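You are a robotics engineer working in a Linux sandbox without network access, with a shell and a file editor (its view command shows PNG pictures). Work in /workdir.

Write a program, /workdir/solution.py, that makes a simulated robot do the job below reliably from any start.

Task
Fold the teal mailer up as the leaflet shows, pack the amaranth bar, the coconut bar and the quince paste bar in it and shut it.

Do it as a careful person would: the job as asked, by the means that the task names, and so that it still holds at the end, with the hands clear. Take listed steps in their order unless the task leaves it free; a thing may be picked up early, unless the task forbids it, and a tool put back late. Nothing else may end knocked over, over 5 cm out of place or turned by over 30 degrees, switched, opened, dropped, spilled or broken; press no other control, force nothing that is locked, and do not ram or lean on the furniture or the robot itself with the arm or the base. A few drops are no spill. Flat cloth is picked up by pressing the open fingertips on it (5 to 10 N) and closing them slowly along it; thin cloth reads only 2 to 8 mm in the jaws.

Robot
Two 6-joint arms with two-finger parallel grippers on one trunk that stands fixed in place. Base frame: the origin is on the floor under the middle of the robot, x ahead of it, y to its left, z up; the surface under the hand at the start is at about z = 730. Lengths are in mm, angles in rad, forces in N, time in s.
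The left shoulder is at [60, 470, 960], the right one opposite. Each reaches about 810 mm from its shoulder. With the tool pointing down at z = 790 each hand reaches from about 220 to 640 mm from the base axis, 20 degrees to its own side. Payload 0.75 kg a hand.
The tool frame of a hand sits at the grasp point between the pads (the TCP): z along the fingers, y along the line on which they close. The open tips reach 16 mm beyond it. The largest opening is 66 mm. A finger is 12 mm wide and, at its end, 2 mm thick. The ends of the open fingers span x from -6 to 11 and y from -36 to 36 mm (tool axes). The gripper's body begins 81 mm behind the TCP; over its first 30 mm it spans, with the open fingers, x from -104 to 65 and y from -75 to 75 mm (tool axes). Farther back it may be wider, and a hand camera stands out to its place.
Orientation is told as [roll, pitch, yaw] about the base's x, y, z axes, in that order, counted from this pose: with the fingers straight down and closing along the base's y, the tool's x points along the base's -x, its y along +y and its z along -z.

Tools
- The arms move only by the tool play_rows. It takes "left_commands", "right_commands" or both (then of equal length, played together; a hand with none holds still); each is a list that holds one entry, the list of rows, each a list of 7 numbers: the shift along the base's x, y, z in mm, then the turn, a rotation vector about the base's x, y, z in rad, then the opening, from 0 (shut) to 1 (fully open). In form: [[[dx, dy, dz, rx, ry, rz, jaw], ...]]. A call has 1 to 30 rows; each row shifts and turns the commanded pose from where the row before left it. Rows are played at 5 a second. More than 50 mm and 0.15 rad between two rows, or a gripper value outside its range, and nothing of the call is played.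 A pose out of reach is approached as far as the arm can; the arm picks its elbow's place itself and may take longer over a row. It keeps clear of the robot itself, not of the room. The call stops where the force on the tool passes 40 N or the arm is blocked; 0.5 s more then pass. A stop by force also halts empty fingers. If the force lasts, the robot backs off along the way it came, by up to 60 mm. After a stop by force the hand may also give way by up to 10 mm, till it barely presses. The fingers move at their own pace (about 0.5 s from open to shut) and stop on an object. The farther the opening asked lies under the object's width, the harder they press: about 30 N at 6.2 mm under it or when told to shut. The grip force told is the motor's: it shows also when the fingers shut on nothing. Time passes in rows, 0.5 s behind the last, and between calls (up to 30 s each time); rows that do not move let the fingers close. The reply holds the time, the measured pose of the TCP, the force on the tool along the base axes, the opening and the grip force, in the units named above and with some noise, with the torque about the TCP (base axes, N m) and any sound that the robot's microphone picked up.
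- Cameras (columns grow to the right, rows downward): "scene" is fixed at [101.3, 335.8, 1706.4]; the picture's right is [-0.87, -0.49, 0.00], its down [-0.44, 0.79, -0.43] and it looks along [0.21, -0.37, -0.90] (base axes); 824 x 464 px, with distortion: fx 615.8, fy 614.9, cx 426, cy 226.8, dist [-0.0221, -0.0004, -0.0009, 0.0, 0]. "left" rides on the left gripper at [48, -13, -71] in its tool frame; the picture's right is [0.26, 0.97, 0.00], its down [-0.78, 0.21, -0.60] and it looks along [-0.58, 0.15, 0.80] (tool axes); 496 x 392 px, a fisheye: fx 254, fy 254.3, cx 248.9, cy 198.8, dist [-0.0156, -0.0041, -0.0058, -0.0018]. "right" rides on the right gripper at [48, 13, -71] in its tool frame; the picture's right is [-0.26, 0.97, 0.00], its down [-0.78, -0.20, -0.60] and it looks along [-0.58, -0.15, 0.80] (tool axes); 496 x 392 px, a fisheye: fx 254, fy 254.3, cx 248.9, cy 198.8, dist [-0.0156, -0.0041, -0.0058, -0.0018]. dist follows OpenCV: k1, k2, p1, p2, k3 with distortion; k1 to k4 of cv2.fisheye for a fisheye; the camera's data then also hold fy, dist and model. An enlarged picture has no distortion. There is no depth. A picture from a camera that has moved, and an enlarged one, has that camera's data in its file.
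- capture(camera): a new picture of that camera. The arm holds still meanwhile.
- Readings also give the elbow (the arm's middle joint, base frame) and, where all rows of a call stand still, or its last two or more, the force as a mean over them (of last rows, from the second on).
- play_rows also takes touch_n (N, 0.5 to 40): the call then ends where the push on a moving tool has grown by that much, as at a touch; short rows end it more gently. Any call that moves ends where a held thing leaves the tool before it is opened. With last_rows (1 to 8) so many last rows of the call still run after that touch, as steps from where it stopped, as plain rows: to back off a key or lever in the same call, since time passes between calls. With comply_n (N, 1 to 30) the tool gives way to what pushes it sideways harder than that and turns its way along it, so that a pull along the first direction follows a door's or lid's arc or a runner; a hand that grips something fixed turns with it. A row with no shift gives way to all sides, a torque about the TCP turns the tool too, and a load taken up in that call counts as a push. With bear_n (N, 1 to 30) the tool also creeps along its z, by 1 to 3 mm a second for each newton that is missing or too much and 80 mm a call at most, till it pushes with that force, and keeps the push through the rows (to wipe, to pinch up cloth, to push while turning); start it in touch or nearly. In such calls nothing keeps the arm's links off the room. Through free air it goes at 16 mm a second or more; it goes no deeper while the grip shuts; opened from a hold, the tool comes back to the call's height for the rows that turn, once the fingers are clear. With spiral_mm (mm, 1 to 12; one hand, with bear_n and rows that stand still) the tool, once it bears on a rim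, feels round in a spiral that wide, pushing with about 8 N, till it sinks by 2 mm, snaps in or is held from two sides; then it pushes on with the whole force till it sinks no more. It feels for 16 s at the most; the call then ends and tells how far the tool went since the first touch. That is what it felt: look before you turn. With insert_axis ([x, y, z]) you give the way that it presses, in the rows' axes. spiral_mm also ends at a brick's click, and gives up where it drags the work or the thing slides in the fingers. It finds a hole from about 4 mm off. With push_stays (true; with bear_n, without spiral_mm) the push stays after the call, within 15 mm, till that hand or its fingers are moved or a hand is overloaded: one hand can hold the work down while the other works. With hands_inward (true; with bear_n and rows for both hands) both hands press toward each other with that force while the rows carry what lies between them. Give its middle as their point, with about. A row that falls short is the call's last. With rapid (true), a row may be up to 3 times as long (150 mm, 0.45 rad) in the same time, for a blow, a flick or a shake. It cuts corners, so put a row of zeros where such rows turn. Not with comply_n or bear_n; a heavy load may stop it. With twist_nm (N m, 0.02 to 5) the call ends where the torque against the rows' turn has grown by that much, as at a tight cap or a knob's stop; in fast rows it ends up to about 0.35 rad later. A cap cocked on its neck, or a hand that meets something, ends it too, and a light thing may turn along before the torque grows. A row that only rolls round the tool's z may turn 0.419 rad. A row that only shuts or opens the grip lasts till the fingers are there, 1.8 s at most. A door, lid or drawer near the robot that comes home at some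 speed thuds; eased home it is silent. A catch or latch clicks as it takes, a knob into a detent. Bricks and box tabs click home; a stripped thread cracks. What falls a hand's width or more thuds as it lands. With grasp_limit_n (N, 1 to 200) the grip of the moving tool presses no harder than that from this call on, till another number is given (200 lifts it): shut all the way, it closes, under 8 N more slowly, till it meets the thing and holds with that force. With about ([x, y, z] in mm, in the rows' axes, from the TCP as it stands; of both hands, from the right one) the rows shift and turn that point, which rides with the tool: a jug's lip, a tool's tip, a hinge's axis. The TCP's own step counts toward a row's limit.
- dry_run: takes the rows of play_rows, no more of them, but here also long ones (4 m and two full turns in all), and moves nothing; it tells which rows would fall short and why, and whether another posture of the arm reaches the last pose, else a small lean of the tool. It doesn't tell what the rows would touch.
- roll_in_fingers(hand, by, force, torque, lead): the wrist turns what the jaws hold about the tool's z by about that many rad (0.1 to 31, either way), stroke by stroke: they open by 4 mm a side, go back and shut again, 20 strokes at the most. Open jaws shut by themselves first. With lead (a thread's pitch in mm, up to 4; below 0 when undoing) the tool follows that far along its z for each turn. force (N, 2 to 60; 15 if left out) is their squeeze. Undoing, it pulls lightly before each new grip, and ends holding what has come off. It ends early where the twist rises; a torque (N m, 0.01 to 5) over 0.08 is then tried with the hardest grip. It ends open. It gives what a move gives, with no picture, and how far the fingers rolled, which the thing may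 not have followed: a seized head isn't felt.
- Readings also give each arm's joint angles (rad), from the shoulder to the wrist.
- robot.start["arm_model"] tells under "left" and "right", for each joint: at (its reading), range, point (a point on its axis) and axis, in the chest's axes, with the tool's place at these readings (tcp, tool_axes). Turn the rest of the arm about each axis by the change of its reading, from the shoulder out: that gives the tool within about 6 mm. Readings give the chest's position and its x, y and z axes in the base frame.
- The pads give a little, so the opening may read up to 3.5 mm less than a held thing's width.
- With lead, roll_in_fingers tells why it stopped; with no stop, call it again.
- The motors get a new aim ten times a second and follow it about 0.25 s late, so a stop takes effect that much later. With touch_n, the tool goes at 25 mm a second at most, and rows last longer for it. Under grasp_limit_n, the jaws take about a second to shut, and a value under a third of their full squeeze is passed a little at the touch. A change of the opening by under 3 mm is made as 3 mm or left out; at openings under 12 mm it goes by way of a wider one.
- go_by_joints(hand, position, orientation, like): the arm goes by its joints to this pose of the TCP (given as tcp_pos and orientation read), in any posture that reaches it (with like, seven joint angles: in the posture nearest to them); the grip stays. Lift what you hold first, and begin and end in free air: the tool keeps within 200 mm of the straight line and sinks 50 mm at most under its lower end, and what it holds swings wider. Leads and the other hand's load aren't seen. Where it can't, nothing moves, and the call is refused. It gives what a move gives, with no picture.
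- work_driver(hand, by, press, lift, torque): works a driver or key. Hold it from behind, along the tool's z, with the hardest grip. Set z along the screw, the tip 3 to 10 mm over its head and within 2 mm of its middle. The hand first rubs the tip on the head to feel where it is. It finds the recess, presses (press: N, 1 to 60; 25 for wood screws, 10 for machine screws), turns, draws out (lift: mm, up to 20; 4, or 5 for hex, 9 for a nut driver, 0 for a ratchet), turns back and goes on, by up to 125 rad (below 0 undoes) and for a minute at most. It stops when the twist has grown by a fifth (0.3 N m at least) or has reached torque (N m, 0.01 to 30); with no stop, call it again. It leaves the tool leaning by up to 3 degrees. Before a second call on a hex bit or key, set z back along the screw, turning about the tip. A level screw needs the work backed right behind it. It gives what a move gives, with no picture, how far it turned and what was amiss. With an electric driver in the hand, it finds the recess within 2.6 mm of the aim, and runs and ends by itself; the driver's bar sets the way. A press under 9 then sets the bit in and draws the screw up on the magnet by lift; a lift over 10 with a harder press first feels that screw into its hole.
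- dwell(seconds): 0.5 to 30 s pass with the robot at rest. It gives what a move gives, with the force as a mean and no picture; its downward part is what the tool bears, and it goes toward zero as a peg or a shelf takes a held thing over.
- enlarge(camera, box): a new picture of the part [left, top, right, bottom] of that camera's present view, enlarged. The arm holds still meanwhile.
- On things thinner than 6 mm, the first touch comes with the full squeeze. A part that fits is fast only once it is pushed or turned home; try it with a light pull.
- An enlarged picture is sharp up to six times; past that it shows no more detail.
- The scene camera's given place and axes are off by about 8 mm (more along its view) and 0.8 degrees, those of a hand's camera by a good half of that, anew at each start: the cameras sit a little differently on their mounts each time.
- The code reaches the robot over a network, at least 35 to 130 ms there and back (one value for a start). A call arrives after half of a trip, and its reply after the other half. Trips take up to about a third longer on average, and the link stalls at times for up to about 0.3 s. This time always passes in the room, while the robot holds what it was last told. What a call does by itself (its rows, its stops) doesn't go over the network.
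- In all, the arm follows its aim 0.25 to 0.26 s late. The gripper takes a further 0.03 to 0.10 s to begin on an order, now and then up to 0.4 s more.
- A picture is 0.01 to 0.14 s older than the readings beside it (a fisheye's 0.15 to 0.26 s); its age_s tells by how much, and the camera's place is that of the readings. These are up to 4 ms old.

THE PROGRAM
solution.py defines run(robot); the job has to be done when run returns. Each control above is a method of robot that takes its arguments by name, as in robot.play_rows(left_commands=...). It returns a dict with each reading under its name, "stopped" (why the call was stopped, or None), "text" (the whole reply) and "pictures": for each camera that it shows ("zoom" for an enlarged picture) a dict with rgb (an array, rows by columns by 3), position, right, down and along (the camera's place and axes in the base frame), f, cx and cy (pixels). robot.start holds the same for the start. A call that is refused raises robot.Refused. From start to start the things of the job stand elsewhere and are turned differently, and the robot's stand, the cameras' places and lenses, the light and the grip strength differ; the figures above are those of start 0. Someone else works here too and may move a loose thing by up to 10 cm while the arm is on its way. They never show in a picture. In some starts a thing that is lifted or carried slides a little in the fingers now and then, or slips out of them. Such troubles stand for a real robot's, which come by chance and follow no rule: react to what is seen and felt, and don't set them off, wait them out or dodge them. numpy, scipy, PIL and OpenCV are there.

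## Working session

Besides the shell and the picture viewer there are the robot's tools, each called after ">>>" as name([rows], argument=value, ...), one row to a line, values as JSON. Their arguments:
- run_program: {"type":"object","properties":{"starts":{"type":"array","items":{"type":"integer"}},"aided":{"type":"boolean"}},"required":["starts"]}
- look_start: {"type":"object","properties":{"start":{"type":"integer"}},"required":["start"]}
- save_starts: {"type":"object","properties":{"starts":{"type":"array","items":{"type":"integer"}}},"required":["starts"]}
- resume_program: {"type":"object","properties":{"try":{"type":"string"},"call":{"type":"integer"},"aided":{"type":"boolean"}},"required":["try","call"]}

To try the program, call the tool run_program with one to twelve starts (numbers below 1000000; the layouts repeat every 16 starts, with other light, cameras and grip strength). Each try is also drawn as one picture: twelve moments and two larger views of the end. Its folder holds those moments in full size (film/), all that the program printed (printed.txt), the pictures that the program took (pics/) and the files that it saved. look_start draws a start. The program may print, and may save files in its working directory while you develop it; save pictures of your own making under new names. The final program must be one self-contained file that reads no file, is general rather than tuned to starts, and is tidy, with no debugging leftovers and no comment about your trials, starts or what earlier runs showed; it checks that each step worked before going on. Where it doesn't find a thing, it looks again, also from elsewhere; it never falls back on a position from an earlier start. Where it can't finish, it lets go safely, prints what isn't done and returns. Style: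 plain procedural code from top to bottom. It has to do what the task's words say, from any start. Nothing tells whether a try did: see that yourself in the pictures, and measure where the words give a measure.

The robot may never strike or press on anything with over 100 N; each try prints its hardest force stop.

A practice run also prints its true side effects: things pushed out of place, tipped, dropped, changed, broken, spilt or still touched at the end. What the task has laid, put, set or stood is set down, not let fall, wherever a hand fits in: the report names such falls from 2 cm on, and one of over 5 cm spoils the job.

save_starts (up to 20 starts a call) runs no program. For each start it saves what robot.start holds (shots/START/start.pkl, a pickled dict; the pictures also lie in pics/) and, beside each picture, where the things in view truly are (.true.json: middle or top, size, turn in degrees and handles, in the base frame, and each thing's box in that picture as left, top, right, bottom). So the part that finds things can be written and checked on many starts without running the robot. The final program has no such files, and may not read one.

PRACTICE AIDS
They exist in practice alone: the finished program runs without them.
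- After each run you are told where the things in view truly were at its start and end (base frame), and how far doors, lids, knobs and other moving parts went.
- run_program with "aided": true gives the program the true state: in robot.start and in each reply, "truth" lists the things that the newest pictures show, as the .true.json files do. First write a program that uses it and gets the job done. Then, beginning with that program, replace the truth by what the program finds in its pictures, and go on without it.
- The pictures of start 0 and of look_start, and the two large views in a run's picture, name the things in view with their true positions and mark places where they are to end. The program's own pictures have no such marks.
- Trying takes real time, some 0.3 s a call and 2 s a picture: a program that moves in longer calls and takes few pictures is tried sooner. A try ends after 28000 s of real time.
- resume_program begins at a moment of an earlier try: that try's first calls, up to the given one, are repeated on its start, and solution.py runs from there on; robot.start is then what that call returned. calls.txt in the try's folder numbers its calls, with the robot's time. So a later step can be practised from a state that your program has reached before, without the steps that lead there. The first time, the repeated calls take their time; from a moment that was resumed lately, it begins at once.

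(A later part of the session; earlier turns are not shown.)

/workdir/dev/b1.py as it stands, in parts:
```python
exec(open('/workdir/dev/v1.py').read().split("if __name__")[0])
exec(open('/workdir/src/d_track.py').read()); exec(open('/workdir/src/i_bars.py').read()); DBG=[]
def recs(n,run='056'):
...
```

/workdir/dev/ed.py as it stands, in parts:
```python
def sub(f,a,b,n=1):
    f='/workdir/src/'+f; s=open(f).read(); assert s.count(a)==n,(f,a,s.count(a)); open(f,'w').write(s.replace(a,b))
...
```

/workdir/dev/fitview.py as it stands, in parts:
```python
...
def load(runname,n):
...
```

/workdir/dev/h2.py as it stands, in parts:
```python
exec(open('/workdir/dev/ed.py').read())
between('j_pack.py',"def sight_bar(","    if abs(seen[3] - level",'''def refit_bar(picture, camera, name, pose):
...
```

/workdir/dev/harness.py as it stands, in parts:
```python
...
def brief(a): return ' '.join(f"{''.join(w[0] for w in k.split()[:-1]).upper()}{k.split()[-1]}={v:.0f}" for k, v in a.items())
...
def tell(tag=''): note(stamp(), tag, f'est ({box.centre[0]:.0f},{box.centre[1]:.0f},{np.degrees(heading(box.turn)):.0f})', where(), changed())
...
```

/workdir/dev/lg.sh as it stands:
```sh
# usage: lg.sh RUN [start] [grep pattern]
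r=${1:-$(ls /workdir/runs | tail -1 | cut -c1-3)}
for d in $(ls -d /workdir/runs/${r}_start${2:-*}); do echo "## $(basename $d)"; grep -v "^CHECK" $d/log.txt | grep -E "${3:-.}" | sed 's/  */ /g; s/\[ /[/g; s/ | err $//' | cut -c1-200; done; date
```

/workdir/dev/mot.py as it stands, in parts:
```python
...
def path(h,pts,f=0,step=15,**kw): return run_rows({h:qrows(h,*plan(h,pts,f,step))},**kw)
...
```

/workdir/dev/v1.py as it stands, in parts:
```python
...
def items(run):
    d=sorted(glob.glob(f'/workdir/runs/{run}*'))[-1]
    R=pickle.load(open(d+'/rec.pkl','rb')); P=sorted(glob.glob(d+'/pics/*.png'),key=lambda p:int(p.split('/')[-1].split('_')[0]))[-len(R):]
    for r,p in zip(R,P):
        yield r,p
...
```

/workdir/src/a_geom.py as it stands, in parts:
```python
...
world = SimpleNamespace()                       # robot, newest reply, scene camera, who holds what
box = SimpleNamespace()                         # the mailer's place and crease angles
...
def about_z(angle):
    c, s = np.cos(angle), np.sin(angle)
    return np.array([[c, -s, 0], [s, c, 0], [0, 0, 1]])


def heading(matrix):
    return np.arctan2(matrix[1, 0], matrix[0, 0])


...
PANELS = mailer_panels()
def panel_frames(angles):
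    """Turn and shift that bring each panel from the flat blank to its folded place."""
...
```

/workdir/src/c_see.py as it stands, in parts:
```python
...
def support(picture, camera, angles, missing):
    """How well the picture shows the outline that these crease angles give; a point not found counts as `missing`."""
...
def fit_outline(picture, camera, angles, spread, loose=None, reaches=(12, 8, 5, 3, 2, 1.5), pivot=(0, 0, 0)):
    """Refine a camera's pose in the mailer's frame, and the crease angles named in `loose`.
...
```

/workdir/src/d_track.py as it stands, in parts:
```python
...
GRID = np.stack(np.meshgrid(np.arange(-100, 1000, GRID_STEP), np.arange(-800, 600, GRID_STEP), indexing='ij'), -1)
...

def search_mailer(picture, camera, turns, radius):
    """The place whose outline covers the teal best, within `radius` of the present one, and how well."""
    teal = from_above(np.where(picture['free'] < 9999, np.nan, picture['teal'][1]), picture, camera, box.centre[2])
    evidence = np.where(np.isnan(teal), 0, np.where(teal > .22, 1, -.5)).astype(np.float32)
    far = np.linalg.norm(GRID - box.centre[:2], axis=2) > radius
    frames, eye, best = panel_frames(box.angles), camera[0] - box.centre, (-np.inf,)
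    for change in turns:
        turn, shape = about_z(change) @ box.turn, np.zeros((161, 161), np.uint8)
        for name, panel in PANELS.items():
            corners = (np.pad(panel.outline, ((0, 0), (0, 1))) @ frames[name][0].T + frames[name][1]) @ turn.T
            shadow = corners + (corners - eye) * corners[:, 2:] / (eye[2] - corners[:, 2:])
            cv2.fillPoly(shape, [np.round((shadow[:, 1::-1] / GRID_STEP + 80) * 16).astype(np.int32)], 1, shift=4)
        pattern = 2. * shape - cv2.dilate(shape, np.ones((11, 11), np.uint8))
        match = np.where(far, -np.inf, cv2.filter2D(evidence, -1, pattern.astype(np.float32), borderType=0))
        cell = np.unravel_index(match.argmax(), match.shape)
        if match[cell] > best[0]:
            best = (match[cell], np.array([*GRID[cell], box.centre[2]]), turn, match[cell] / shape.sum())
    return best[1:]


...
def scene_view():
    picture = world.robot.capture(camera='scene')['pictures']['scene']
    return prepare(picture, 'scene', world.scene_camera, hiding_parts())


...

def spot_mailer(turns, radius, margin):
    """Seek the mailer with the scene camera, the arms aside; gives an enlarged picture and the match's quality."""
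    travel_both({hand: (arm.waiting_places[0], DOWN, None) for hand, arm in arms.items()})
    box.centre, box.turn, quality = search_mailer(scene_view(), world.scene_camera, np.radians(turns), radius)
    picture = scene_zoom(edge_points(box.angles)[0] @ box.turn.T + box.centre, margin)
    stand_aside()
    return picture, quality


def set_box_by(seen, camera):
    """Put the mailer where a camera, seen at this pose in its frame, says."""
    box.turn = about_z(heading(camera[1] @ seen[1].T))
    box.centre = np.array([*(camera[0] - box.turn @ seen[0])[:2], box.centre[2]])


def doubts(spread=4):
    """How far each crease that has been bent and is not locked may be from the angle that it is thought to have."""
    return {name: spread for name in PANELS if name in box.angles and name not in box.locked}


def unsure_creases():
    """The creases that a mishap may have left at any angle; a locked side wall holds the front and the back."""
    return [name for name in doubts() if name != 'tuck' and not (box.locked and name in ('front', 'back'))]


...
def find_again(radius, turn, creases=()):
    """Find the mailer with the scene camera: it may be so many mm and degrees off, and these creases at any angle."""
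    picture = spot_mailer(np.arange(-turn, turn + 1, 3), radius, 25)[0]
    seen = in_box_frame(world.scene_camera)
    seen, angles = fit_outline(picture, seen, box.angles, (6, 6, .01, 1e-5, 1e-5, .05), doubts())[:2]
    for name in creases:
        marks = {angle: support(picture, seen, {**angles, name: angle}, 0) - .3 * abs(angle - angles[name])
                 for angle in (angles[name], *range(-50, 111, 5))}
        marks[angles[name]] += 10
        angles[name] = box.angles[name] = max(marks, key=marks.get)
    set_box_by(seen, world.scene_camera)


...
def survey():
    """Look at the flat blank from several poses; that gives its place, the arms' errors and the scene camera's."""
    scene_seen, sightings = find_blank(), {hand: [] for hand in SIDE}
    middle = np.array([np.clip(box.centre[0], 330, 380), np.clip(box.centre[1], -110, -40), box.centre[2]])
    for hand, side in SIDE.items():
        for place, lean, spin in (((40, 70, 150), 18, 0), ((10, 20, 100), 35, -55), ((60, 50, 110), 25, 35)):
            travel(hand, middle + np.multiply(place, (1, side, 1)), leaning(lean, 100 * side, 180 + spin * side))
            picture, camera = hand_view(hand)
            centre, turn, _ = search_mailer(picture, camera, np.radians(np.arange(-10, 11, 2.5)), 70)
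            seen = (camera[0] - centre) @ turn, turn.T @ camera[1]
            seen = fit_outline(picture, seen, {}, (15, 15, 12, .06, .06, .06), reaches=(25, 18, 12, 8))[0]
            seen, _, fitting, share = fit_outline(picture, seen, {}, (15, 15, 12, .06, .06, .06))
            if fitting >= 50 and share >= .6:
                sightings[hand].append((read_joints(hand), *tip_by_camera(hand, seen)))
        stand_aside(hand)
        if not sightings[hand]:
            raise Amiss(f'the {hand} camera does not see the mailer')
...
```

```bash
cd /workdir; sh dev/lg.sh
```

```text
## 087_start211
STEP 22 shut the lid
[514 t=1119] look l 101 0.95 [0 5 2] (380,-38,-89,t0)
[518 t=1124] forced 83 -0.4 (380,-38,-89,t0) tip [-82 3 64] miss [-1 -1 0] F [3 4 20] w 47.8
[524 t=1133] forced 85 -9.3 (380,-38,-89,t0) tip [-87 1 55] miss [-5 -3 -9] F [-1 1 14] w 47.6
[525 t=1133] holding Ltop=82 (380,-38,-89,t0) tip [-87 1 55] miss [-5 -3 -9] F [-1 1 14] w 47.6
[527 t=1136] look r 117 0.97 [3 -4 -1] (380,-38,-89,t0)
[530 t=1145] tipped lid=-31 back=91 (299,-23,-116,t0) tip [41 -18 80] miss [1 0 -4] F [0 2 1] w 0.0
[533 t=1149] look r 15 0.07 [-2 8 -2] (299,-23,-116,t0) lid=-37 | err lid=57 tuck=-6
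[533 t=1149] look r 25 0.17 [-47 -21 -30] (299,-23,-116,t0) | err lid=61
[533 t=1149] look r 12 0.09 [-56 -6 -20] (299,-23,-116,t0) | err lid=57 tuck=-15
[533 t=1149] look r 10 0.05 [1 0 -1] (299,-23,-116,t0) | err lid=46
[533 t=1149] look r 9 0.04 [-3 8 0] (299,-23,-116,t0) | err lid=57
[533 t=1149] look r 4 0.03 [0 -4 0] (299,-23,-116,t0) | err lid=54
[533 t=1149] AMISS shut the lid | the right camera does not see the mailer as it should lie | at ['shut_lid', 'tip_lid', 'measure']
[546 t=1190] look l 23 0.5 [0 8 0] (299,-23,-116,t0) Lwing=112 lid=-40 | err Lwing=-18 lid=55
[546 t=1190] look l 23 0.5 [-1 8 0] (299,-23,-116,t0) | err Lwing=-18 lid=55
[546 t=1190] look l 23 0.5 [-1 8 0] (299,-23,-116,t0) | err Lwing=-18 lid=55
[546 t=1190] look l 0 0.0 [0 0 0] (299,-23,-116,t0) | err Lwing=-18 lid=55
[546 t=1190] look l 23 0.5 [0 8 0] (299,-23,-116,t0) | err Lwing=-18 lid=55
[546 t=1190] look l 0 0.0 [0 -5 0] (299,-23,-116,t0) | err Lwing=-18 lid=55
[546 t=1190] AMISS shut the lid | the left camera does not see the mailer as it should lie | at ['shut_lid', 'hold_front', 'hold_front']
[559 t=1215] look l 20 0.36 [0 6 0] (305,-25,-120,t0) Lwing=107 lid=-46 | err Lwing=-11 lid=56
[559 t=1215] look l 22 0.4 [0 6 0] (305,-25,-120,t0) | err Lwing=-11 lid=56
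[559 t=1215] look l 22 0.41 [0 6 0] (305,-25,-120,t0) | err Lwing=-11 lid=56
[559 t=1215] look l 0 0.0 [0 0 0] (305,-25,-120,t0) | err Lwing=-11 lid=56
[559 t=1215] look l 23 0.43 [0 6 0] (305,-25,-120,t0) | err Lwing=-11 lid=56
[559 t=1215] look l 0 0.0 [0 -5 0] (305,-25,-120,t0) | err Lwing=-11 lid=56
[559 t=1215] AMISS shut the lid | the left camera does not see the mailer as it should lie | at ['shut_lid', 'hold_front', 'hold_front']
[572 t=1240] look l 28 0.49 [-7 8 -1] (312,-26,-124,t0) Lwing=98 lid=-49 | err lid=75
[572 t=1240] look l 29 0.51 [-7 8 -1] (312,-26,-124,t0) | err lid=75
[572 t=1240] look l 24 0.59 [0 8 -1] (312,-26,-124,t0) | err Lwing=-12 lid=50
[572 t=1240] look l 0 0.0 [0 0 0] (312,-26,-124,t0) | err lid=74
[572 t=1240] look l 26 0.51 [0 8 0] (312,-26,-124,t0) | err lid=73
[572 t=1240] look l 0 0.0 [0 -5 0] (312,-26,-124,t0) | err lid=74
[572 t=1240] AMISS shut the lid | the left camera does not see the mailer as it should lie | at ['shut_lid', 'hold_front', 'hold_front']
[585 t=1265] look l 26 0.51 [0 7 -1] (319,-27,-129,t0) | err lid=61
[585 t=1265] look l 28 0.56 [0 6 -6] (319,-27,-129,t0) | err lid=62
[585 t=1265] look l 28 0.53 [0 7 1] (319,-27,-129,t0) | err lid=57
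[585 t=1265] look l 0 0.0 [0 0 0] (319,-27,-129,t0) | err lid=64
[585 t=1265] look l 26 0.54 [0 7 -1] (319,-27,-129,t0) | err lid=62
[585 t=1265] look l 0 0.0 [0 -5 0] (319,-27,-129,t0) | err lid=64
[587 t=1268] AMISS shut the lid | the fingers have missed the front wall | at ['shut_lid', 'hold_front', 'hold_front']
FAILED 22
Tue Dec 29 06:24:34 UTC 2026
```

View /workdir/runs/087_start211/film.png

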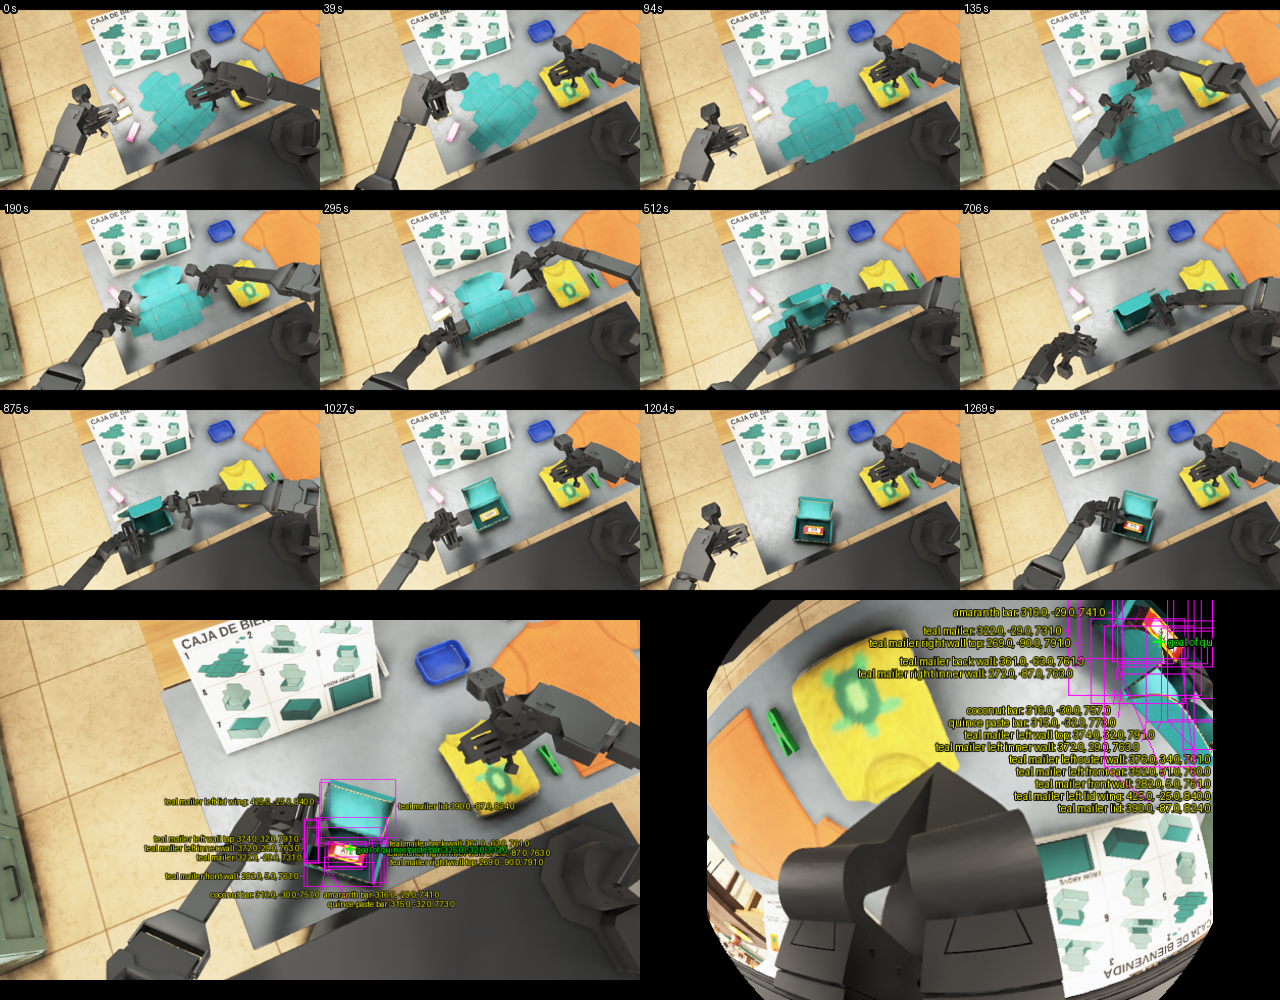

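```bash
cd /workdir; ls runs/087_start211/pics | grep png | tr '\n' ' '; cat dev/pic.py; python3 -c "
import pickle
R=pickle.load(open('runs/087_start211/rec.pkl','rb'))
print([(r['n'],r['kind'][0],r['cam']) for r in R])"
```

```text
569_left.png 573_left.png 579_left.png 580_left.png 582_right.png 586_right.png 589_right.png 597_scene.png 598_zoom.png 602_left.png 610_scene.png 611_zoom.png 615_left.png 623_scene.png 624_zoom.png 628_left.png 636_scene.png 637_zoom.png 641_left.png # usage: pic.py RUN cols width n n n ...   (my call numbers)
import sys,glob,pickle
from PIL import Image, ImageDraw
run=sorted(glob.glob(f'/workdir/runs/{sys.argv[1]}*'))[-1]; cols=int(sys.argv[2]); w=int(sys.argv[3])
R=pickle.load(open(run+'/rec.pkl','rb')); P=sorted(glob.glob(run+'/pics/*.png'),key=lambda f:int(f.split('/')[-1].split('_')[0])); P=P[len(P)-len(R):]
M={r['n']:p for r,p in zip(R,P)}
fs=[(n,M[n]) for n in map(int,sys.argv[4:])]
ims=[Image.open(f).convert('RGB') for _,f in fs]; ims=[i.resize((w,round(i.height*w/i.width)),Image.LANCZOS) for i in ims]
h=max(i.height for i in ims); W=Image.new('RGB',(w*cols,h*((len(ims)+cols-1)//cols)))
for k,(i,(n,f)) in enumerate(zip(ims,fs)):
    ImageDraw.Draw(i).text((3,3),f'{n} '+f.split('/')[-1][:-4],fill=(255,0,0),font_size=14); W.paste(i,(k%cols*w,k//cols*h))
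W.save('/tmp/a.png'); print(W.size)
[(514, 'c', 'left'), (518, 'c', 'left'), (524, 'c', 'left'), (525, 'c', 'left'), (527, 'c', 'right'), (530, 'c', 'right'), (533, 'c', 'right'), (541, 'c', 'scene'), (542, 'e', 'scene'), (546, 'c', 'left'), (554, 'c', 'scene'), (555, 'e', 'scene'), (559, 'c', 'left'), (567, 'c', 'scene'), (568, 'e', 'scene'), (572, 'c', 'left'), (580, 'c', 'scene'), (581, 'e', 'scene'), (585, 'c', 'left')]
```

```bash
cd /workdir; python3 dev/pic.py 087 3 480 524 530 542 546 555 559; python3 - <<'EOF'
import pickle, numpy as np
R=pickle.load(open('/workdir/runs/087_start211/rec.pkl','rb'))
for r in R[7:]:
    b=r['box']; m=r['truth']['teal mailer']
    print(r['n'], np.round(b['centre']), round(np.degrees(np.arctan2(b['turn'][1,0],b['turn'][0,0]))), {k:round(v) for k,v in b['angles'].items() if k not in b['locked']}, m['centre'], m['yaw'], r['truth']['teal mailer lid']['now'])
EOF
```

```text
(1440, 758)
541 [382. -36. 731.] -89 {'tuck': 77, 'lid': 29, 'right wing': 95, 'left wing': 94} [299.0, -23.0, 731.0] -116.0 -37.3
542 [372. -60. 731.] -116 {'tuck': 77, 'lid': 29, 'right wing': 95, 'left wing': 94} [299.0, -23.0, 731.0] -116.0 -37.3
546 [369. -56. 731.] -116 {'tuck': 77, 'lid': 15, 'right wing': 92, 'left wing': 94} [299.0, -23.0, 731.0] -116.0 -40.3
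554 [369. -56. 731.] -116 {'tuck': 77, 'lid': 15, 'right wing': 92, 'left wing': 94} [304.0, -24.0, 731.0] -119.0 -44.7
555 [380. -68. 731.] -122 {'tuck': 77, 'lid': 15, 'right wing': 92, 'left wing': 94} [304.0, -24.0, 731.0] -119.0 -44.7
559 [372. -62. 731.] -119 {'tuck': 77, 'lid': 9, 'right wing': 92, 'left wing': 95} [305.0, -25.0, 732.0] -120.0 -46.3
567 [372. -62. 731.] -119 {'tuck': 77, 'lid': 9, 'right wing': 92, 'left wing': 95} [312.0, -26.0, 731.0] -124.0 -47.7
568 [380. -72. 731.] -125 {'tuck': 77, 'lid': 9, 'right wing': 92, 'left wing': 95} [312.0, -26.0, 731.0] -124.0 -47.7
572 [377. -68. 731.] -124 {'tuck': 77, 'lid': 25, 'right wing': 93, 'left wing': 96} [312.0, -26.0, 732.0] -124.0 -48.9
580 [377. -68. 731.] -124 {'tuck': 77, 'lid': 25, 'right wing': 93, 'left wing': 96} [318.0, -27.0, 731.0] -128.0 -47.7
581 [388. -72. 731.] -121 {'tuck': 77, 'lid': 25, 'right wing': 93, 'left wing': 96} [318.0, -27.0, 731.0] -128.0 -47.7
585 [381. -73. 731.] -127 {'tuck': 77, 'lid': 16, 'right wing': 93, 'left wing': 96} [319.0, -27.0, 731.0] -129.0 -48.2
```

View /tmp/a.png

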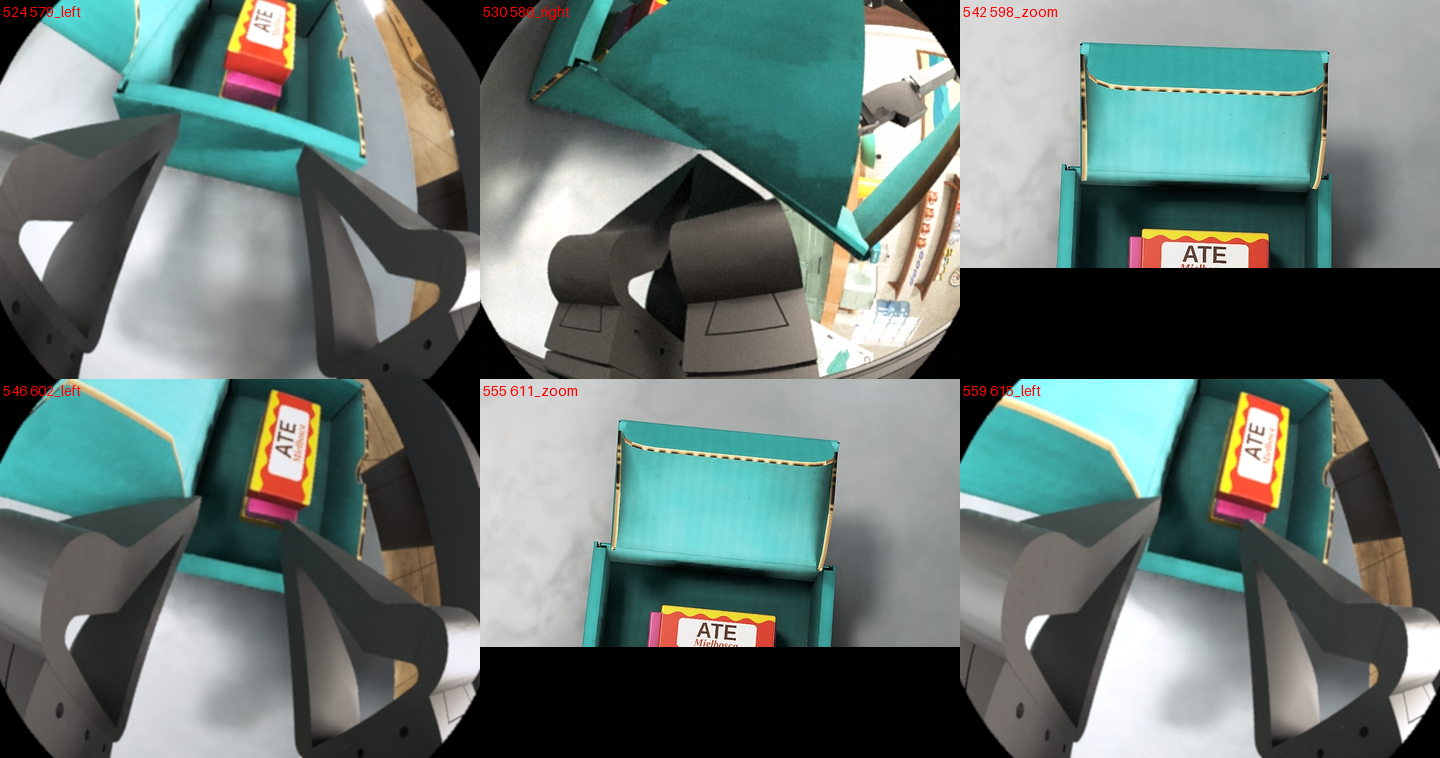

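```bash
cd /workdir; grep -n "search_mailer\|spot_mailer\|find_again" src/*.py; cat > /tmp/e1.py <<'EOF'
exec(open('/workdir/dev/ed.py').read())
sub('d_track.py', '''def search_mailer(picture, camera, turns, radius):
    """The place whose outline covers the teal best, within `radius` of the present one, and how well."""
''', '''def search_mailer(picture, camera, turns, radius, creases=()):
    """The place within `radius` of the present one and the angles whose outline covers the teal best, and how well.

    One of the named creases may be at quite another angle than it is thought to have."""
''')
sub('d_track.py', '''    frames, eye, best = panel_frames(box.angles), camera[0] - box.centre, (-np.inf,)
    for change in turns:
        turn, shape = about_z(change) @ box.turn, np.zeros((161, 161), np.uint8)
        for name, panel in PANELS.items():
''', '''    choices = [{}] + [{name: angle} for name in creases for angle in (-45, 0, 45, 90) if angle >= 0 or name == 'lid']
    eye, best = camera[0] - box.centre, (-np.inf,)
    for choice, change in product(choices, turns):
        angles, turn, shape = {**box.angles, **choice}, about_z(change) @ box.turn, np.zeros((161, 161), np.uint8)
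        frames = panel_frames(angles)
        for name, panel in PANELS.items():
''')
sub('d_track.py', '''        if match[cell] > best[0]:
            best = (match[cell], np.array([*GRID[cell], box.centre[2]]), turn, match[cell] / shape.sum())
''', '''        mark = match[cell] - 120 * len(choice)
        if mark > best[0]:
            best = (mark, np.array([*GRID[cell], box.centre[2]]), turn, angles, match[cell] / shape.sum())
''')
sub('d_track.py', '''def spot_mailer(turns, radius, margin):''', '''def spot_mailer(turns, radius, margin, creases=()):''')
sub('d_track.py', '''    box.centre, box.turn, quality = search_mailer(scene_view(), world.scene_camera, np.radians(turns), radius)
''', '''    box.centre, box.turn, box.angles, quality = search_mailer(
        scene_view(), world.scene_camera, np.radians(turns), radius, creases)
''')
sub('d_track.py', '''radius, 25)[0]''', '''radius, 25, creases)[0]''')
sub('d_track.py', '''centre, turn, _ = search_mailer(picture, camera, np.radians(np.arange(-10, 11, 2.5)), 70)''', '''centre, turn = search_mailer(picture, camera, np.radians(np.arange(-10, 11, 2.5)), 70)[:2]''')
EOF
python3 /tmp/e1.py
cat > /tmp/t.py <<'EOF'
import sys; sys.argv=['x']
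exec(open('/workdir/dev/fitview.py').read().split("if __name__")[0])
import os,re
for run in sorted(glob.glob('/workdir/runs/0[678]*')):
    if not os.path.exists(run+'/rec.pkl'): continue
    try: R=pickle.load(open(run+'/rec.pkl','rb'))
    except Exception: continue
    name=os.path.basename(run)
    for r in R:
        if r['cam']=='scene' and r['kind']=='capture' and r['box']['angles'].get('front',0)>30 and 'locked' in r['box'] and 'teal mailer' in r['truth']:
            try: pic,r,true=load(name,r['n'])
            except Exception as e: print(name,'ERR',e); continue
            m=r['truth']['teal mailer']
            out=[]
            for cr in ((),unsure_creases()):
                t=time.time()
                c,turn,angles,q=search_mailer(pic,r['pose'],np.radians(np.arange(-30,31,3)),130,cr)
                out.append((np.round(c[:2]-m['centre'][:2]).astype(int).tolist(),round(np.degrees(heading(turn))-m['yaw']),round(q,2),{k:(round(box.angles[k]),v,round(true.get(k,-99))) for k,v in angles.items() if v!=box.angles[k]}))
            print(name,r['n'],out,round(time.time()-t,1),flush=True)
EOF
python3 /tmp/t.py
```

```text
< truncated: earlier output is in /tmp/bash_jobs.1000/0af66fe254a1/stdout >
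, {})] 1.8
074_start45 283 [([7, -4], -1, np.float64(1.07), {}), ([7, -4], -1, np.float64(1.07), {})] 1.2
074_start45 609 [([5, -4], 0, np.float64(1.04), {}), ([5, -4], 0, np.float64(1.04), {})] 2.0
074_start45 672 [([5, -3], 0, np.float64(0.92), {}), ([5, -3], 0, np.float64(0.92), {})] 1.9
074_start45 731 [([5, -3], 0, np.float64(0.91), {}), ([5, -3], 0, np.float64(0.91), {})] 2.1
074_start45 819 [([-82, -379], -22, np.float64(-0.08), {}), ([-82, -379], -22, np.float64(-0.08), {})] 1.9
074_start46 231 [([9, -7], -1, np.float64(1.12), {}), ([9, -7], -1, np.float64(1.12), {})] 1.2
074_start46 678 [([-78, -389], -15, np.float64(-0.08), {}), ([-78, -389], -15, np.float64(-0.08), {})] 2.0
074_start46 691 [([-206, -407], 35, np.float64(-0.09), {}), ([-206, -407], 35, np.float64(-0.09), {})] 1.8
074_start46 703 [([-301, -491], 37, np.float64(-0.09), {}), ([-301, -491], 37, np.float64(-0.09), {})] 1.9
074_start46 713 [([-429, -510], 31, np.float64(-0.04), {}), ([-429, -510], 31, np.float64(-0.04), {})] 2.0
074_start64 206 [([-9, -5], 0, np.float64(1.08), {}), ([-9, -5], 0, np.float64(1.08), {})] 1.1
074_start64 657 [([-83, -377], -63, np.float64(-0.17), {}), ([169, -353], -66, np.float64(-0.04), {'lid': (89, -45, 85)})] 1.9
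074_start64 670 [([-118, -497], -42, np.float64(-0.18), {}), ([-118, -497], -42, np.float64(-0.18), {})] 1.9
074_start8 210 [([2, -4], 0, np.float64(0.65), {}), ([2, -4], 0, np.float64(0.65), {})] 1.2
074_start8 271 [([3, -3], 0, np.float64(0.74), {}), ([3, -3], 0, np.float64(0.74), {})] 2.5
074_start8 707 [([100, -242], -18, np.float64(0.54), {}), ([84, -234], -3, np.float64(0.39), {'lid': (94, 0, 86)})] 1.8
074_start8 723 [([92, -193], -62, np.float64(0.83), {}), ([28, -125], -26, np.float64(0.71), {'lid': (94, 0, 86)})] 2.0
081_start161 233 [([-3, 1], 0, np.float64(1.05), {}), ([-3, 1], 0, np.float64(1.05), {})] 1.2
081_start161 632 [([1, 1], 0, np.float64(1.01), {}), ([1, 1], 0, np.float64(1.01), {})] 2.0
081_start162 191 [([4, -1], 0, np.float64(1.08), {}), ([4, -1], 0, np.float64(1.08), {})] 1.2
081_start163 160 [([2, 1], 1, np.float64(1.11), {}), ([2, 1], 1, np.float64(1.11), {})] 1.2
081_start163 201 [([2, 0], 0, np.float64(0.97), {}), ([2, 0], 0, np.float64(1.06), {'back': (82, 0, 34)})] 1.9
081_start163 210 [([4, 1], 1, np.float64(1.11), {}), ([4, 1], 1, np.float64(1.11), {})] 2.1
081_start167 194 [([3, 4], 1, np.float64(1.06), {}), ([3, 4], 1, np.float64(1.06), {})] 1.3
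081_start168 224 [([3, -5], 1, np.float64(1.06), {}), ([3, -5], 1, np.float64(1.06), {})] 1.3
081_start169 186 [([4, -4], 0, np.float64(1.07), {}), ([4, -4], 0, np.float64(1.07), {})] 1.2
081_start169 588 [([4, -3], 1, np.float64(0.91), {}), ([4, -3], 1, np.float64(0.91), {})] 1.8
081_start170 203 [([5, -1], -1, np.float64(1.11), {}), ([5, -1], -1, np.float64(1.11), {})] 1.2
081_start170 368 [([12, -9], -5, np.float64(0.75), {}), ([4, 3], -2, np.float64(1.01), {'left outer': (48, 90, 90)})] 5.6
081_start170 580 [([6, 2], -2, np.float64(0.89), {}), ([6, 2], -2, np.float64(0.89), {})] 1.8
081_start170 609 [([6, 2], -1, np.float64(0.89), {}), ([6, 2], -1, np.float64(0.89), {})] 1.8
081_start174 216 [([6, -7], -1, np.float64(1.12), {}), ([6, -7], -1, np.float64(1.12), {})] 1.1
081_start174 638 [([3, -4], 0, np.float64(1.0), {}), ([3, -4], 0, np.float64(1.0), {})] 2.0
081_start174 656 [([7, -4], -1, np.float64(1.05), {}), ([7, -4], -1, np.float64(1.05), {})] 1.8
081_start174 675 [([7, -4], -1, np.float64(1.05), {}), ([7, -4], -1, np.float64(1.05), {})] 1.9
081_start174 694 [([7, -4], -1, np.float64(1.05), {}), ([7, -4], -1, np.float64(1.05), {})] 1.6
081_start41 204 [([5, -5], 1, np.float64(1.07), {}), ([5, -5], 1, np.float64(1.07), {})] 1.1
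081_start43 208 [([-3, -5], 0, np.float64(1.05), {}), ([-3, -5], 0, np.float64(1.05), {})] 1.1
081_start43 615 [([7, -15], -1, np.float64(0.65), {}), ([3, -15], -1, np.float64(0.88), {'lid': (29, 0, -12)})] 1.8
081_start43 631 [([-5, -7], 0, np.float64(0.85), {}), ([-5, -7], 0, np.float64(0.85), {})] 2.0
Still running in the background as job /tmp/bash_jobs.1000/0af66fe254a1 (pid 25704).
```

```bash
sleep 45; cat /tmp/bash_jobs.1000/0af66fe254a1/rc; sed 's/np.float64//g' /tmp/bash_jobs.1000/0af66fe254a1/stdout | grep "{'" | cut -c1-160; echo; sed 's/np.float64//g' /tmp/bash_jobs.1000/0af66fe254a1/stdout | grep "^08[2-7]" | cut -c1-160; wc -l /tmp/bash_jobs.1000/0af66fe254a1/stdout
```

```text
066_start48 171 [([-6, -7], -1, (0.71), {}), ([-6, -7], -1, (0.76), {'back': (25, 45, 77)})] 1.2
066_start49 225 [([-3, -2], -1, (0.7), {}), ([-3, -2], -1, (0.78), {'back': (25, 45, 76)})] 1.3
066_start50 199 [([7, -2], 1, (0.72), {}), ([7, -2], 1, (0.79), {'back': (25, 45, 76)})] 1.5
066_start54 176 [([1, -3], -1, (0.72), {}), ([1, -3], -1, (0.79), {'back': (25, 45, 76)})] 1.3
066_start63 147 [([2, 1], -1, (0.73), {}), ([2, 1], -1, (0.79), {'back': (25, 45, 76)})] 1.5
066_start63 154 [([2, -1], 1, (0.96), {}), ([-2, -1], 1, (1.01), {'back': (75, 45, 59)})] 1.5
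066_start63 161 [([3, 0], 0, (0.97), {}), ([-1, 0], 0, (1.03), {'back': (75, 45, 59)})] 1.2
066_start63 188 [([45, 0], -2, (0.72), {}), ([-15, 4], -2, (0.64), {'back': (75, 0, 46)})] 1.2
066_start63 195 [([45, 0], -2, (0.72), {}), ([-15, 4], -2, (0.64), {'back': (75, 0, 46)})] 1.3
066_start63 202 [([49, 0], -2, (0.72), {}), ([-15, 4], -2, (0.64), {'back': (75, 0, 46)})] 1.3
066_start63 209 [([45, 0], -2, (0.72), {}), ([-15, 4], -2, (0.64), {'back': (75, 0, 46)})] 1.1
066_start63 216 [([45, -4], -2, (0.72), {}), ([-15, 4], -2, (0.64), {'back': (75, 0, 46)})] 1.1
066_start63 223 [([49, 0], -2, (0.72), {}), ([-15, 4], -2, (0.64), {'back': (75, 0, 46)})] 1.1
066_start63 230 [([45, 0], -2, (0.72), {}), ([-15, 4], -2, (0.64), {'back': (75, 0, 46)})] 1.3
066_start63 237 [([45, 0], -2, (0.72), {}), ([-15, 4], -2, (0.64), {'back': (75, 0, 46)})] 1.3
066_start63 242 [([45, 0], -1, (0.73), {}), ([-19, 0], -1, (0.64), {'back': (75, 0, 46)})] 1.1
068_start74 444 [([-107, 428], -216, (-0.12), {}), ([-107, 428], -216, (-0.06), {'right outer': (48, 90, 90)})] 3.3
068_start74 454 [([-199, 512], -228, (-0.09), {}), ([-235, 452], -228, (0.0), {'right outer': (48, 90, 90)})] 3.1
071_start88 492 [([5, -5], 0, (1.13), {}), ([1, -5], 0, (1.13), {'lid': (5, 0, -1)})] 3.4
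071_start91 612 [([13, -16], 1, (0.71), {}), ([-15, -4], 1, (0.67), {'lid': (29, 0, 6)})] 1.8
073_start32 175 [([-3, -7], 0, (1.02), {}), ([1, -7], 0, (1.12), {'back': (21, 45, 25)})] 1.2
073_start8 711 [([11, 8], -18, (0.21), {}), ([15, 52], -30, (0.2), {'lid': (6, -45, 7)})] 3.7
073_start8 711 [([11, 8], -18, (0.21), {}), ([15, 52], -30, (0.2), {'lid': (6, -45, 7)})] 3.6
073_start8 711 [([11, 8], -18, (0.21), {}), ([15, 52], -30, (0.2), {'lid': (6, -45, 7)})] 3.5
073_start8 711 [([11, 8], -18, (0.21), {}), ([15, 52], -30, (0.2), {'lid': (6, -45, 7)})] 3.3
073_start88 620 [([6, -7], 0, (1.02), {}), ([6, 13], -3, (0.99), {'right top': (26, 0, 7)})] 3.3
074_start64 657 [([-83, -377], -63, (-0.17), {}), ([169, -353], -66, (-0.04), {'lid': (89, -45, 85)})] 1.9
074_start8 707 [([100, -242], -18, (0.54), {}), ([84, -234], -3, (0.39), {'lid': (94, 0, 86)})] 1.8
074_start8 723 [([92, -193], -62, (0.83), {}), ([28, -125], -26, (0.71), {'lid': (94, 0, 86)})] 2.0
081_start163 201 [([2, 0], 0, (0.97), {}), ([2, 0], 0, (1.06), {'back': (82, 0, 34)})] 1.9
081_start170 368 [([12, -9], -5, (0.75), {}), ([4, 3], -2, (1.01), {'left outer': (48, 90, 90)})] 5.6
081_start43 615 [([7, -15], -1, (0.65), {}), ([3, -15], -1, (0.88), {'lid': (29, 0, -12)})] 1.8
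086_start202 343 [([0, -14], 1, (0.82), {}), ([8, -2], -2, (0.99), {'left outer': (44, 90, 90)})] 5.5

082_start163 168 [([3, 0], 0, (1.08), {}), ([3, 0], 0, (1.08), {})] 1.1
082_start163 177 [([3, -1], 0, (1.08), {}), ([3, -1], 0, (1.08), {})] 1.1
082_start174 234 [([6, -5], -2, (1.06), {}), ([6, -5], -2, (1.06), {})] 1.2
082_start177 268 [([-1, 1], 1, (1.13), {}), ([-1, 1], 1, (1.13), {})] 1.2
082_start180 182 [([1, 1], 1, (1.13), {}), ([1, 1], 1, (1.13), {})] 1.1
082_start181 188 [([6, 0], 0, (1.07), {}), ([6, 0], 0, (1.07), {})] 1.1
082_start182 171 [([6, -3], 0, (1.1), {}), ([6, -3], 0, (1.1), {})] 1.1
082_start182 476 [([4, -5], 0, (1.07), {}), ([4, -5], 0, (1.07), {})] 1.7
082_start185 186 [([2, -4], 0, (1.12), {}), ([2, -4], 0, (1.12), {})] 1.2
082_start185 589 [([3, -1], 0, (0.88), {}), ([3, -1], 0, (0.88), {})] 1.9
082_start187 181 [([-4, -7], -1, (1.12), {}), ([-4, -7], -1, (1.12), {})] 1.1
082_start188 174 [([0, -2], -1, (1.04), {}), ([0, -2], -1, (1.04), {})] 1.2
082_start189 223 [([6, -5], -1, (1.07), {}), ([6, -5], -1, (1.07), {})] 1.2
082_start189 652 [([12, -2], 2, (1.07), {}), ([12, -2], 2, (1.07), {})] 1.8
082_start191 163 [([-1, -2], -1, (1.14), {}), ([-1, -2], -1, (1.14), {})] 1.3
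082_start43 193 [([-7, -5], 0, (1.1), {}), ([-7, -5], 0, (1.1), {})] 1.2
086_start200 213 [([0, -2], 0, (1.12), {}), ([0, -2], 0, (1.12), {})] 1.1
086_start201 216 [([2, -5], 0, (1.04), {}), ([2, -5], 0, (1.04), {})] 1.2
086_start202 198 [([6, -3], -1, (1.08), {}), ([6, -3], -1, (1.08), {})] 1.2
086_start202 343 [([0, -14], 1, (0.82), {}), ([8, -2], -2, (0.99), {'left outer': (44, 90, 90)})] 5.5
263 /tmp/bash_jobs.1000/0af66fe254a1/stdoutcat: /tmp/bash_jobs.1000/0af66fe254a1/rc: No such file or directory
```

```bash
kill -- -$(cat /tmp/bash_jobs.1000/0af66fe254a1/pid); cd /workdir; cat > /tmp/e1.py <<'EOF'
exec(open('/workdir/dev/ed.py').read())
sub('d_track.py', '''    choices = [{}] + [{name: angle} for name in creases for angle in (-45, 0, 45, 90) if angle >= 0 or name == 'lid']
''', '''    choices = [{}] + [{name: angle} for name in creases for angle in range(-45 if name == 'lid' else 0, 91, 15)]
''')
EOF
python3 /tmp/e1.py
cat > /tmp/t.py <<'EOF'
import sys; cases=sys.argv[1:]; sys.argv=['x']
exec(open('/workdir/dev/fitview.py').read().split("if __name__")[0])
for c in cases:
    name,n=c.split(':')
    pic,r,true=load(name,int(n))
    m=r['truth']['teal mailer']
    out=[]
    for cr in ((),unsure_creases()):
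        t=time.time()
        c,turn,angles,q=search_mailer(pic,r['pose'],np.radians(np.arange(-30,31,3)),130,cr)
        out.append((np.round(c[:2]-m['centre'][:2]).astype(int).tolist(),round(np.degrees(heading(turn))-m['yaw']),round(float(q),2),{k:(round(box.angles[k]),v,round(true.get(k,-99))) for k,v in angles.items() if v!=box.angles[k]}))
    print(name,r['n'],out,round(time.time()-t,1),flush=True)
EOF
nproc; python3 /tmp/t.py 087_start211:541 087_start211:554 087_start211:580 066_start48:171 066_start63:154 066_start63:188 071_start88:492 071_start91:612 073_start32:175 073_start88:620 081_start163:201 081_start170:368 081_start43:615 086_start202:343 082_start189:652 082_start182:476 082_start185:589 081_start174:638 081_start170:580 074_start8:271
```

```text
2
087_start211 541 [([73, -37], 0, 1.04, {}), ([1, -1], 0, 0.91, {'lid': (29, -30, -37)})] 3.8
087_start211 554 [([76, -44], -3, 0.96, {}), ([8, -4], 0, 0.97, {'lid': (15, -30, -45)})] 4.3
087_start211 580 [([70, -45], 7, 0.91, {}), ([2, -1], 1, 0.92, {'lid': (25, -45, -48)})] 4.6
066_start48 171 [([-6, -7], -1, 0.71, {}), ([-10, -7], -1, 1.05, {'back': (25, 75, 77)})] 2.7
066_start63 154 [([2, -1], 1, 0.96, {}), ([2, -1], 1, 1.09, {'back': (75, 60, 59)})] 2.8
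066_start63 188 [([45, 0], -2, 0.72, {}), ([37, -4], 4, 0.7, {'back': (75, 60, 46)})] 2.8
071_start88 492 [([5, -5], 0, 1.13, {}), ([1, -5], 0, 1.13, {'lid': (5, 0, -1)})] 7.7
071_start91 612 [([13, -16], 1, 0.71, {}), ([-15, -4], 1, 0.67, {'lid': (29, 0, 6)})] 4.3
073_start32 175 [([-3, -7], 0, 1.02, {}), ([1, -7], 0, 1.12, {'back': (21, 45, 25)})] 2.4
073_start88 620 [([6, -7], 0, 1.02, {}), ([6, 13], -3, 0.99, {'right top': (26, 0, 7)})] 7.9
081_start163 201 [([2, 0], 0, 0.97, {}), ([2, 0], 0, 1.09, {'back': (82, 15, 34)})] 4.5
081_start170 368 [([12, -9], -5, 0.75, {}), ([4, 3], -2, 1.01, {'left outer': (48, 90, 90)})] 12.9
081_start43 615 [([7, -15], -1, 0.65, {}), ([3, -15], -1, 0.88, {'lid': (29, 0, -12)})] 4.3
086_start202 343 [([0, -14], 1, 0.82, {}), ([8, -2], -2, 0.99, {'left outer': (44, 90, 90)})] 13.0
082_start189 652 [([12, -2], 2, 1.07, {}), ([12, -2], 2, 1.07, {})] 4.4
082_start182 476 [([4, -5], 0, 1.07, {}), ([4, -5], 0, 1.07, {})] 4.3
082_start185 589 [([3, -1], 0, 0.88, {}), ([3, -1], 0, 0.88, {})] 4.4
081_start174 638 [([3, -4], 0, 1.0, {}), ([3, -4], 0, 1.0, {})] 4.5
081_start170 580 [([6, 2], -2, 0.89, {}), ([6, 2], -2, 0.89, {})] 4.4
074_start8 271 [([3, -3], 0, 0.74, {}), ([3, -3], 0, 0.74, {})] 5.0
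```

```bash
cd /workdir; cat > /tmp/e1.py <<'EOF'
exec(open('/workdir/dev/ed.py').read())
sub('d_track.py', '''    seen, angles = fit_outline(picture, seen, box.angles, (6, 6, .01, 1e-5, 1e-5, .05), doubts())[:2]
    for name in creases:
        marks = {angle: support(picture, seen, {**angles, name: angle}, 0) - .3 * abs(angle - angles[name])
                 for angle in (angles[name], *range(-50, 111, 5))}
        marks[angles[name]] += 10
        angles[name] = box.angles[name] = max(marks, key=marks.get)
    set_box_by(seen, world.scene_camera)
''', '''    for names in (creases, ()):
        seen, angles = fit_outline(picture, seen, box.angles, (6, 6, .01, 1e-5, 1e-5, .05), doubts())[:2]
        for name in names:
            marks = {angle: support(picture, seen, {**angles, name: angle}, 0) - .3 * abs(angle - angles[name])
                     for angle in (angles[name], *range(-50, 111, 5))}
            marks[angles[name]] += 10
            angles[name] = box.angles[name] = max(marks, key=marks.get)
    set_box_by(seen, world.scene_camera)
    if creases: tell('found again ' + brief({name: box.angles[name] for name in creases}))  #D
''')
EOF
python3 /tmp/e1.py; sh dev/mk.sh g7
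```

```text
(no output)
```

>>> resume_program(try="086_start211", call=511, aided=true)

```text
start 211: the program ran to its end; ended at 1326 s after 103 calls; force stops 0; side effects: none; picture: runs/088_start211/film.png
truly, at the start (base frame, mm): teal mailer middle [348.0, -111.0, 731.0], turned -68.0 degrees; amaranth bar middle [469.0, 162.0, 738.0], turned -83.0 degrees; teal mailer inside top [352.0, -110.0, 733.0], turned -68.0 degrees; coconut bar middle [371.0, 143.0, 738.0], turned 134.0 degrees; quince paste bar middle [570.0, 153.0, 738.0], turned 21.0 degrees; teal mailer left lid wing middle [462.0, 36.0, 731.0], turned to 0.0 degrees (shut 90.0, open 0.0); teal mailer left inner wall middle [281.0, 54.0, 731.0], turned to -0.0 degrees (shut 90.0, open 0.0); teal mailer left back ear middle [383.0, 14.0, 731.0], turned to 0.0 degrees (shut 90.0, open 0.0); teal mailer left wall top middle [293.0, 24.0, 731.0], turned to -0.0 degrees (shut 90.0, open 0.0); teal mailer front wall middle [274.0, -142.0, 731.0], turned to 0.0 degrees (shut 90.0, open 0.0); teal mailer right front ear middle [314.0, -236.0, 731.0], turned to -0.0 degrees (shut 90.0, open 0.0); teal mailer left outer wall middle [306.0, -6.0, 731.0], turned to -0.0 degrees (shut 90.0, open 0.0); teal mailer right outer wall middle [391.0, -216.0, 731.0], turned to -0.0 degrees (shut 90.0, open 0.0); teal mailer back wall middle [424.0, -80.0, 731.0], turned to -0.0 degrees (shut 90.0, open 0.0); teal mailer left front ear middle [236.0, -46.0, 731.0], turned to -0.0 degrees (shut 90.0, open 0.0); teal mailer right wall top middle [404.0, -246.0, 731.0], turned to -0.0 degrees (shut 90.0, open 0.0)
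truly, at the end (base frame, mm): teal mailer middle [377.0, -44.0, 731.0], turned -90.0 degrees; amaranth bar middle [373.0, -48.0, 741.0], turned -90.0 degrees; teal mailer inside top [381.0, -44.0, 733.0], turned -90.0 degrees; coconut bar middle [373.0, -48.0, 757.0], turned 90.0 degrees; quince paste bar middle [373.0, -51.0, 773.0], turned -91.0 degrees; folded t-shirt middle [383.0, -435.0, 761.0], turned -89.0 degrees; folded t-shirt middle [375.0, -443.0, 740.0], turned -91.0 degrees; teal mailer right wall top middle [376.0, -124.0, 791.0], turned to 82.2 degrees (shut 90.0, open 0.0); teal mailer right outer wall middle [376.0, -128.0, 761.0], turned to 89.6 degrees (shut 90.0, open 0.0); teal mailer right front ear middle [347.0, -124.0, 760.0], turned to 89.4 degrees (shut 90.0, open 0.0); teal mailer right inner wall middle [376.0, -121.0, 763.0], turned to 97.0 degrees (shut 90.0, open 0.0); teal mailer left wall top middle [378.0, 36.0, 791.0], turned to 82.2 degrees (shut 90.0, open 0.0); teal mailer right lid wing middle [378.0, -115.0, 767.0], turned to 93.8 degrees (shut 90.0, open 0.0); teal mailer left outer wall middle [378.0, 39.0, 761.0], turned to 89.6 degrees (shut 90.0, open 0.0); teal mailer left front ear middle [348.0, 36.0, 760.0], turned to 89.4 degrees (shut 90.0, open 0.0); teal mailer left inner wall middle [378.0, 32.0, 763.0], turned to 97.0 degrees (shut 90.0, open 0.0)
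truly, parts that move: teal mailer left lid wing turns from 90 (shut) to 0 (open) degrees: 0 at the start, 0 to 95.1 on the way, 94.8 at the end; teal mailer left inner wall turns from 90 (shut) to 0 (open) degrees: -0 at the start, -0 to 97 on the way, 97 at the end; teal mailer left back ear turns from 90 (shut) to 0 (open) degrees: 0 at the start, 0 to 90.1 on the way, 90.1 at the end; teal mailer left wall top turns from 90 (shut) to 0 (open) degrees: -0 at the start, -0 to 82.7 on the way, 82.2 at the end; teal mailer front wall turns from 90 (shut) to 0 (open) degrees: 0 at the start, 0 to 89.9 on the way, 89.1 at the end; teal mailer right front ear turns from 90 (shut) to 0 (open) degrees: -0 at the start, -0 to 89.5 on the way, 89.4 at the end; teal mailer left outer wall turns from 90 (shut) to 0 (open) degrees: -0 at the start, -0 to 90.4 on the way, 89.6 at the end; teal mailer right outer wall turns from 90 (shut) to 0 (open) degrees: -0 at the start, -0 to 89.6 on the way, 89.6 at the end
shut the lid: the right camera does not see the mailer as it should lie
```

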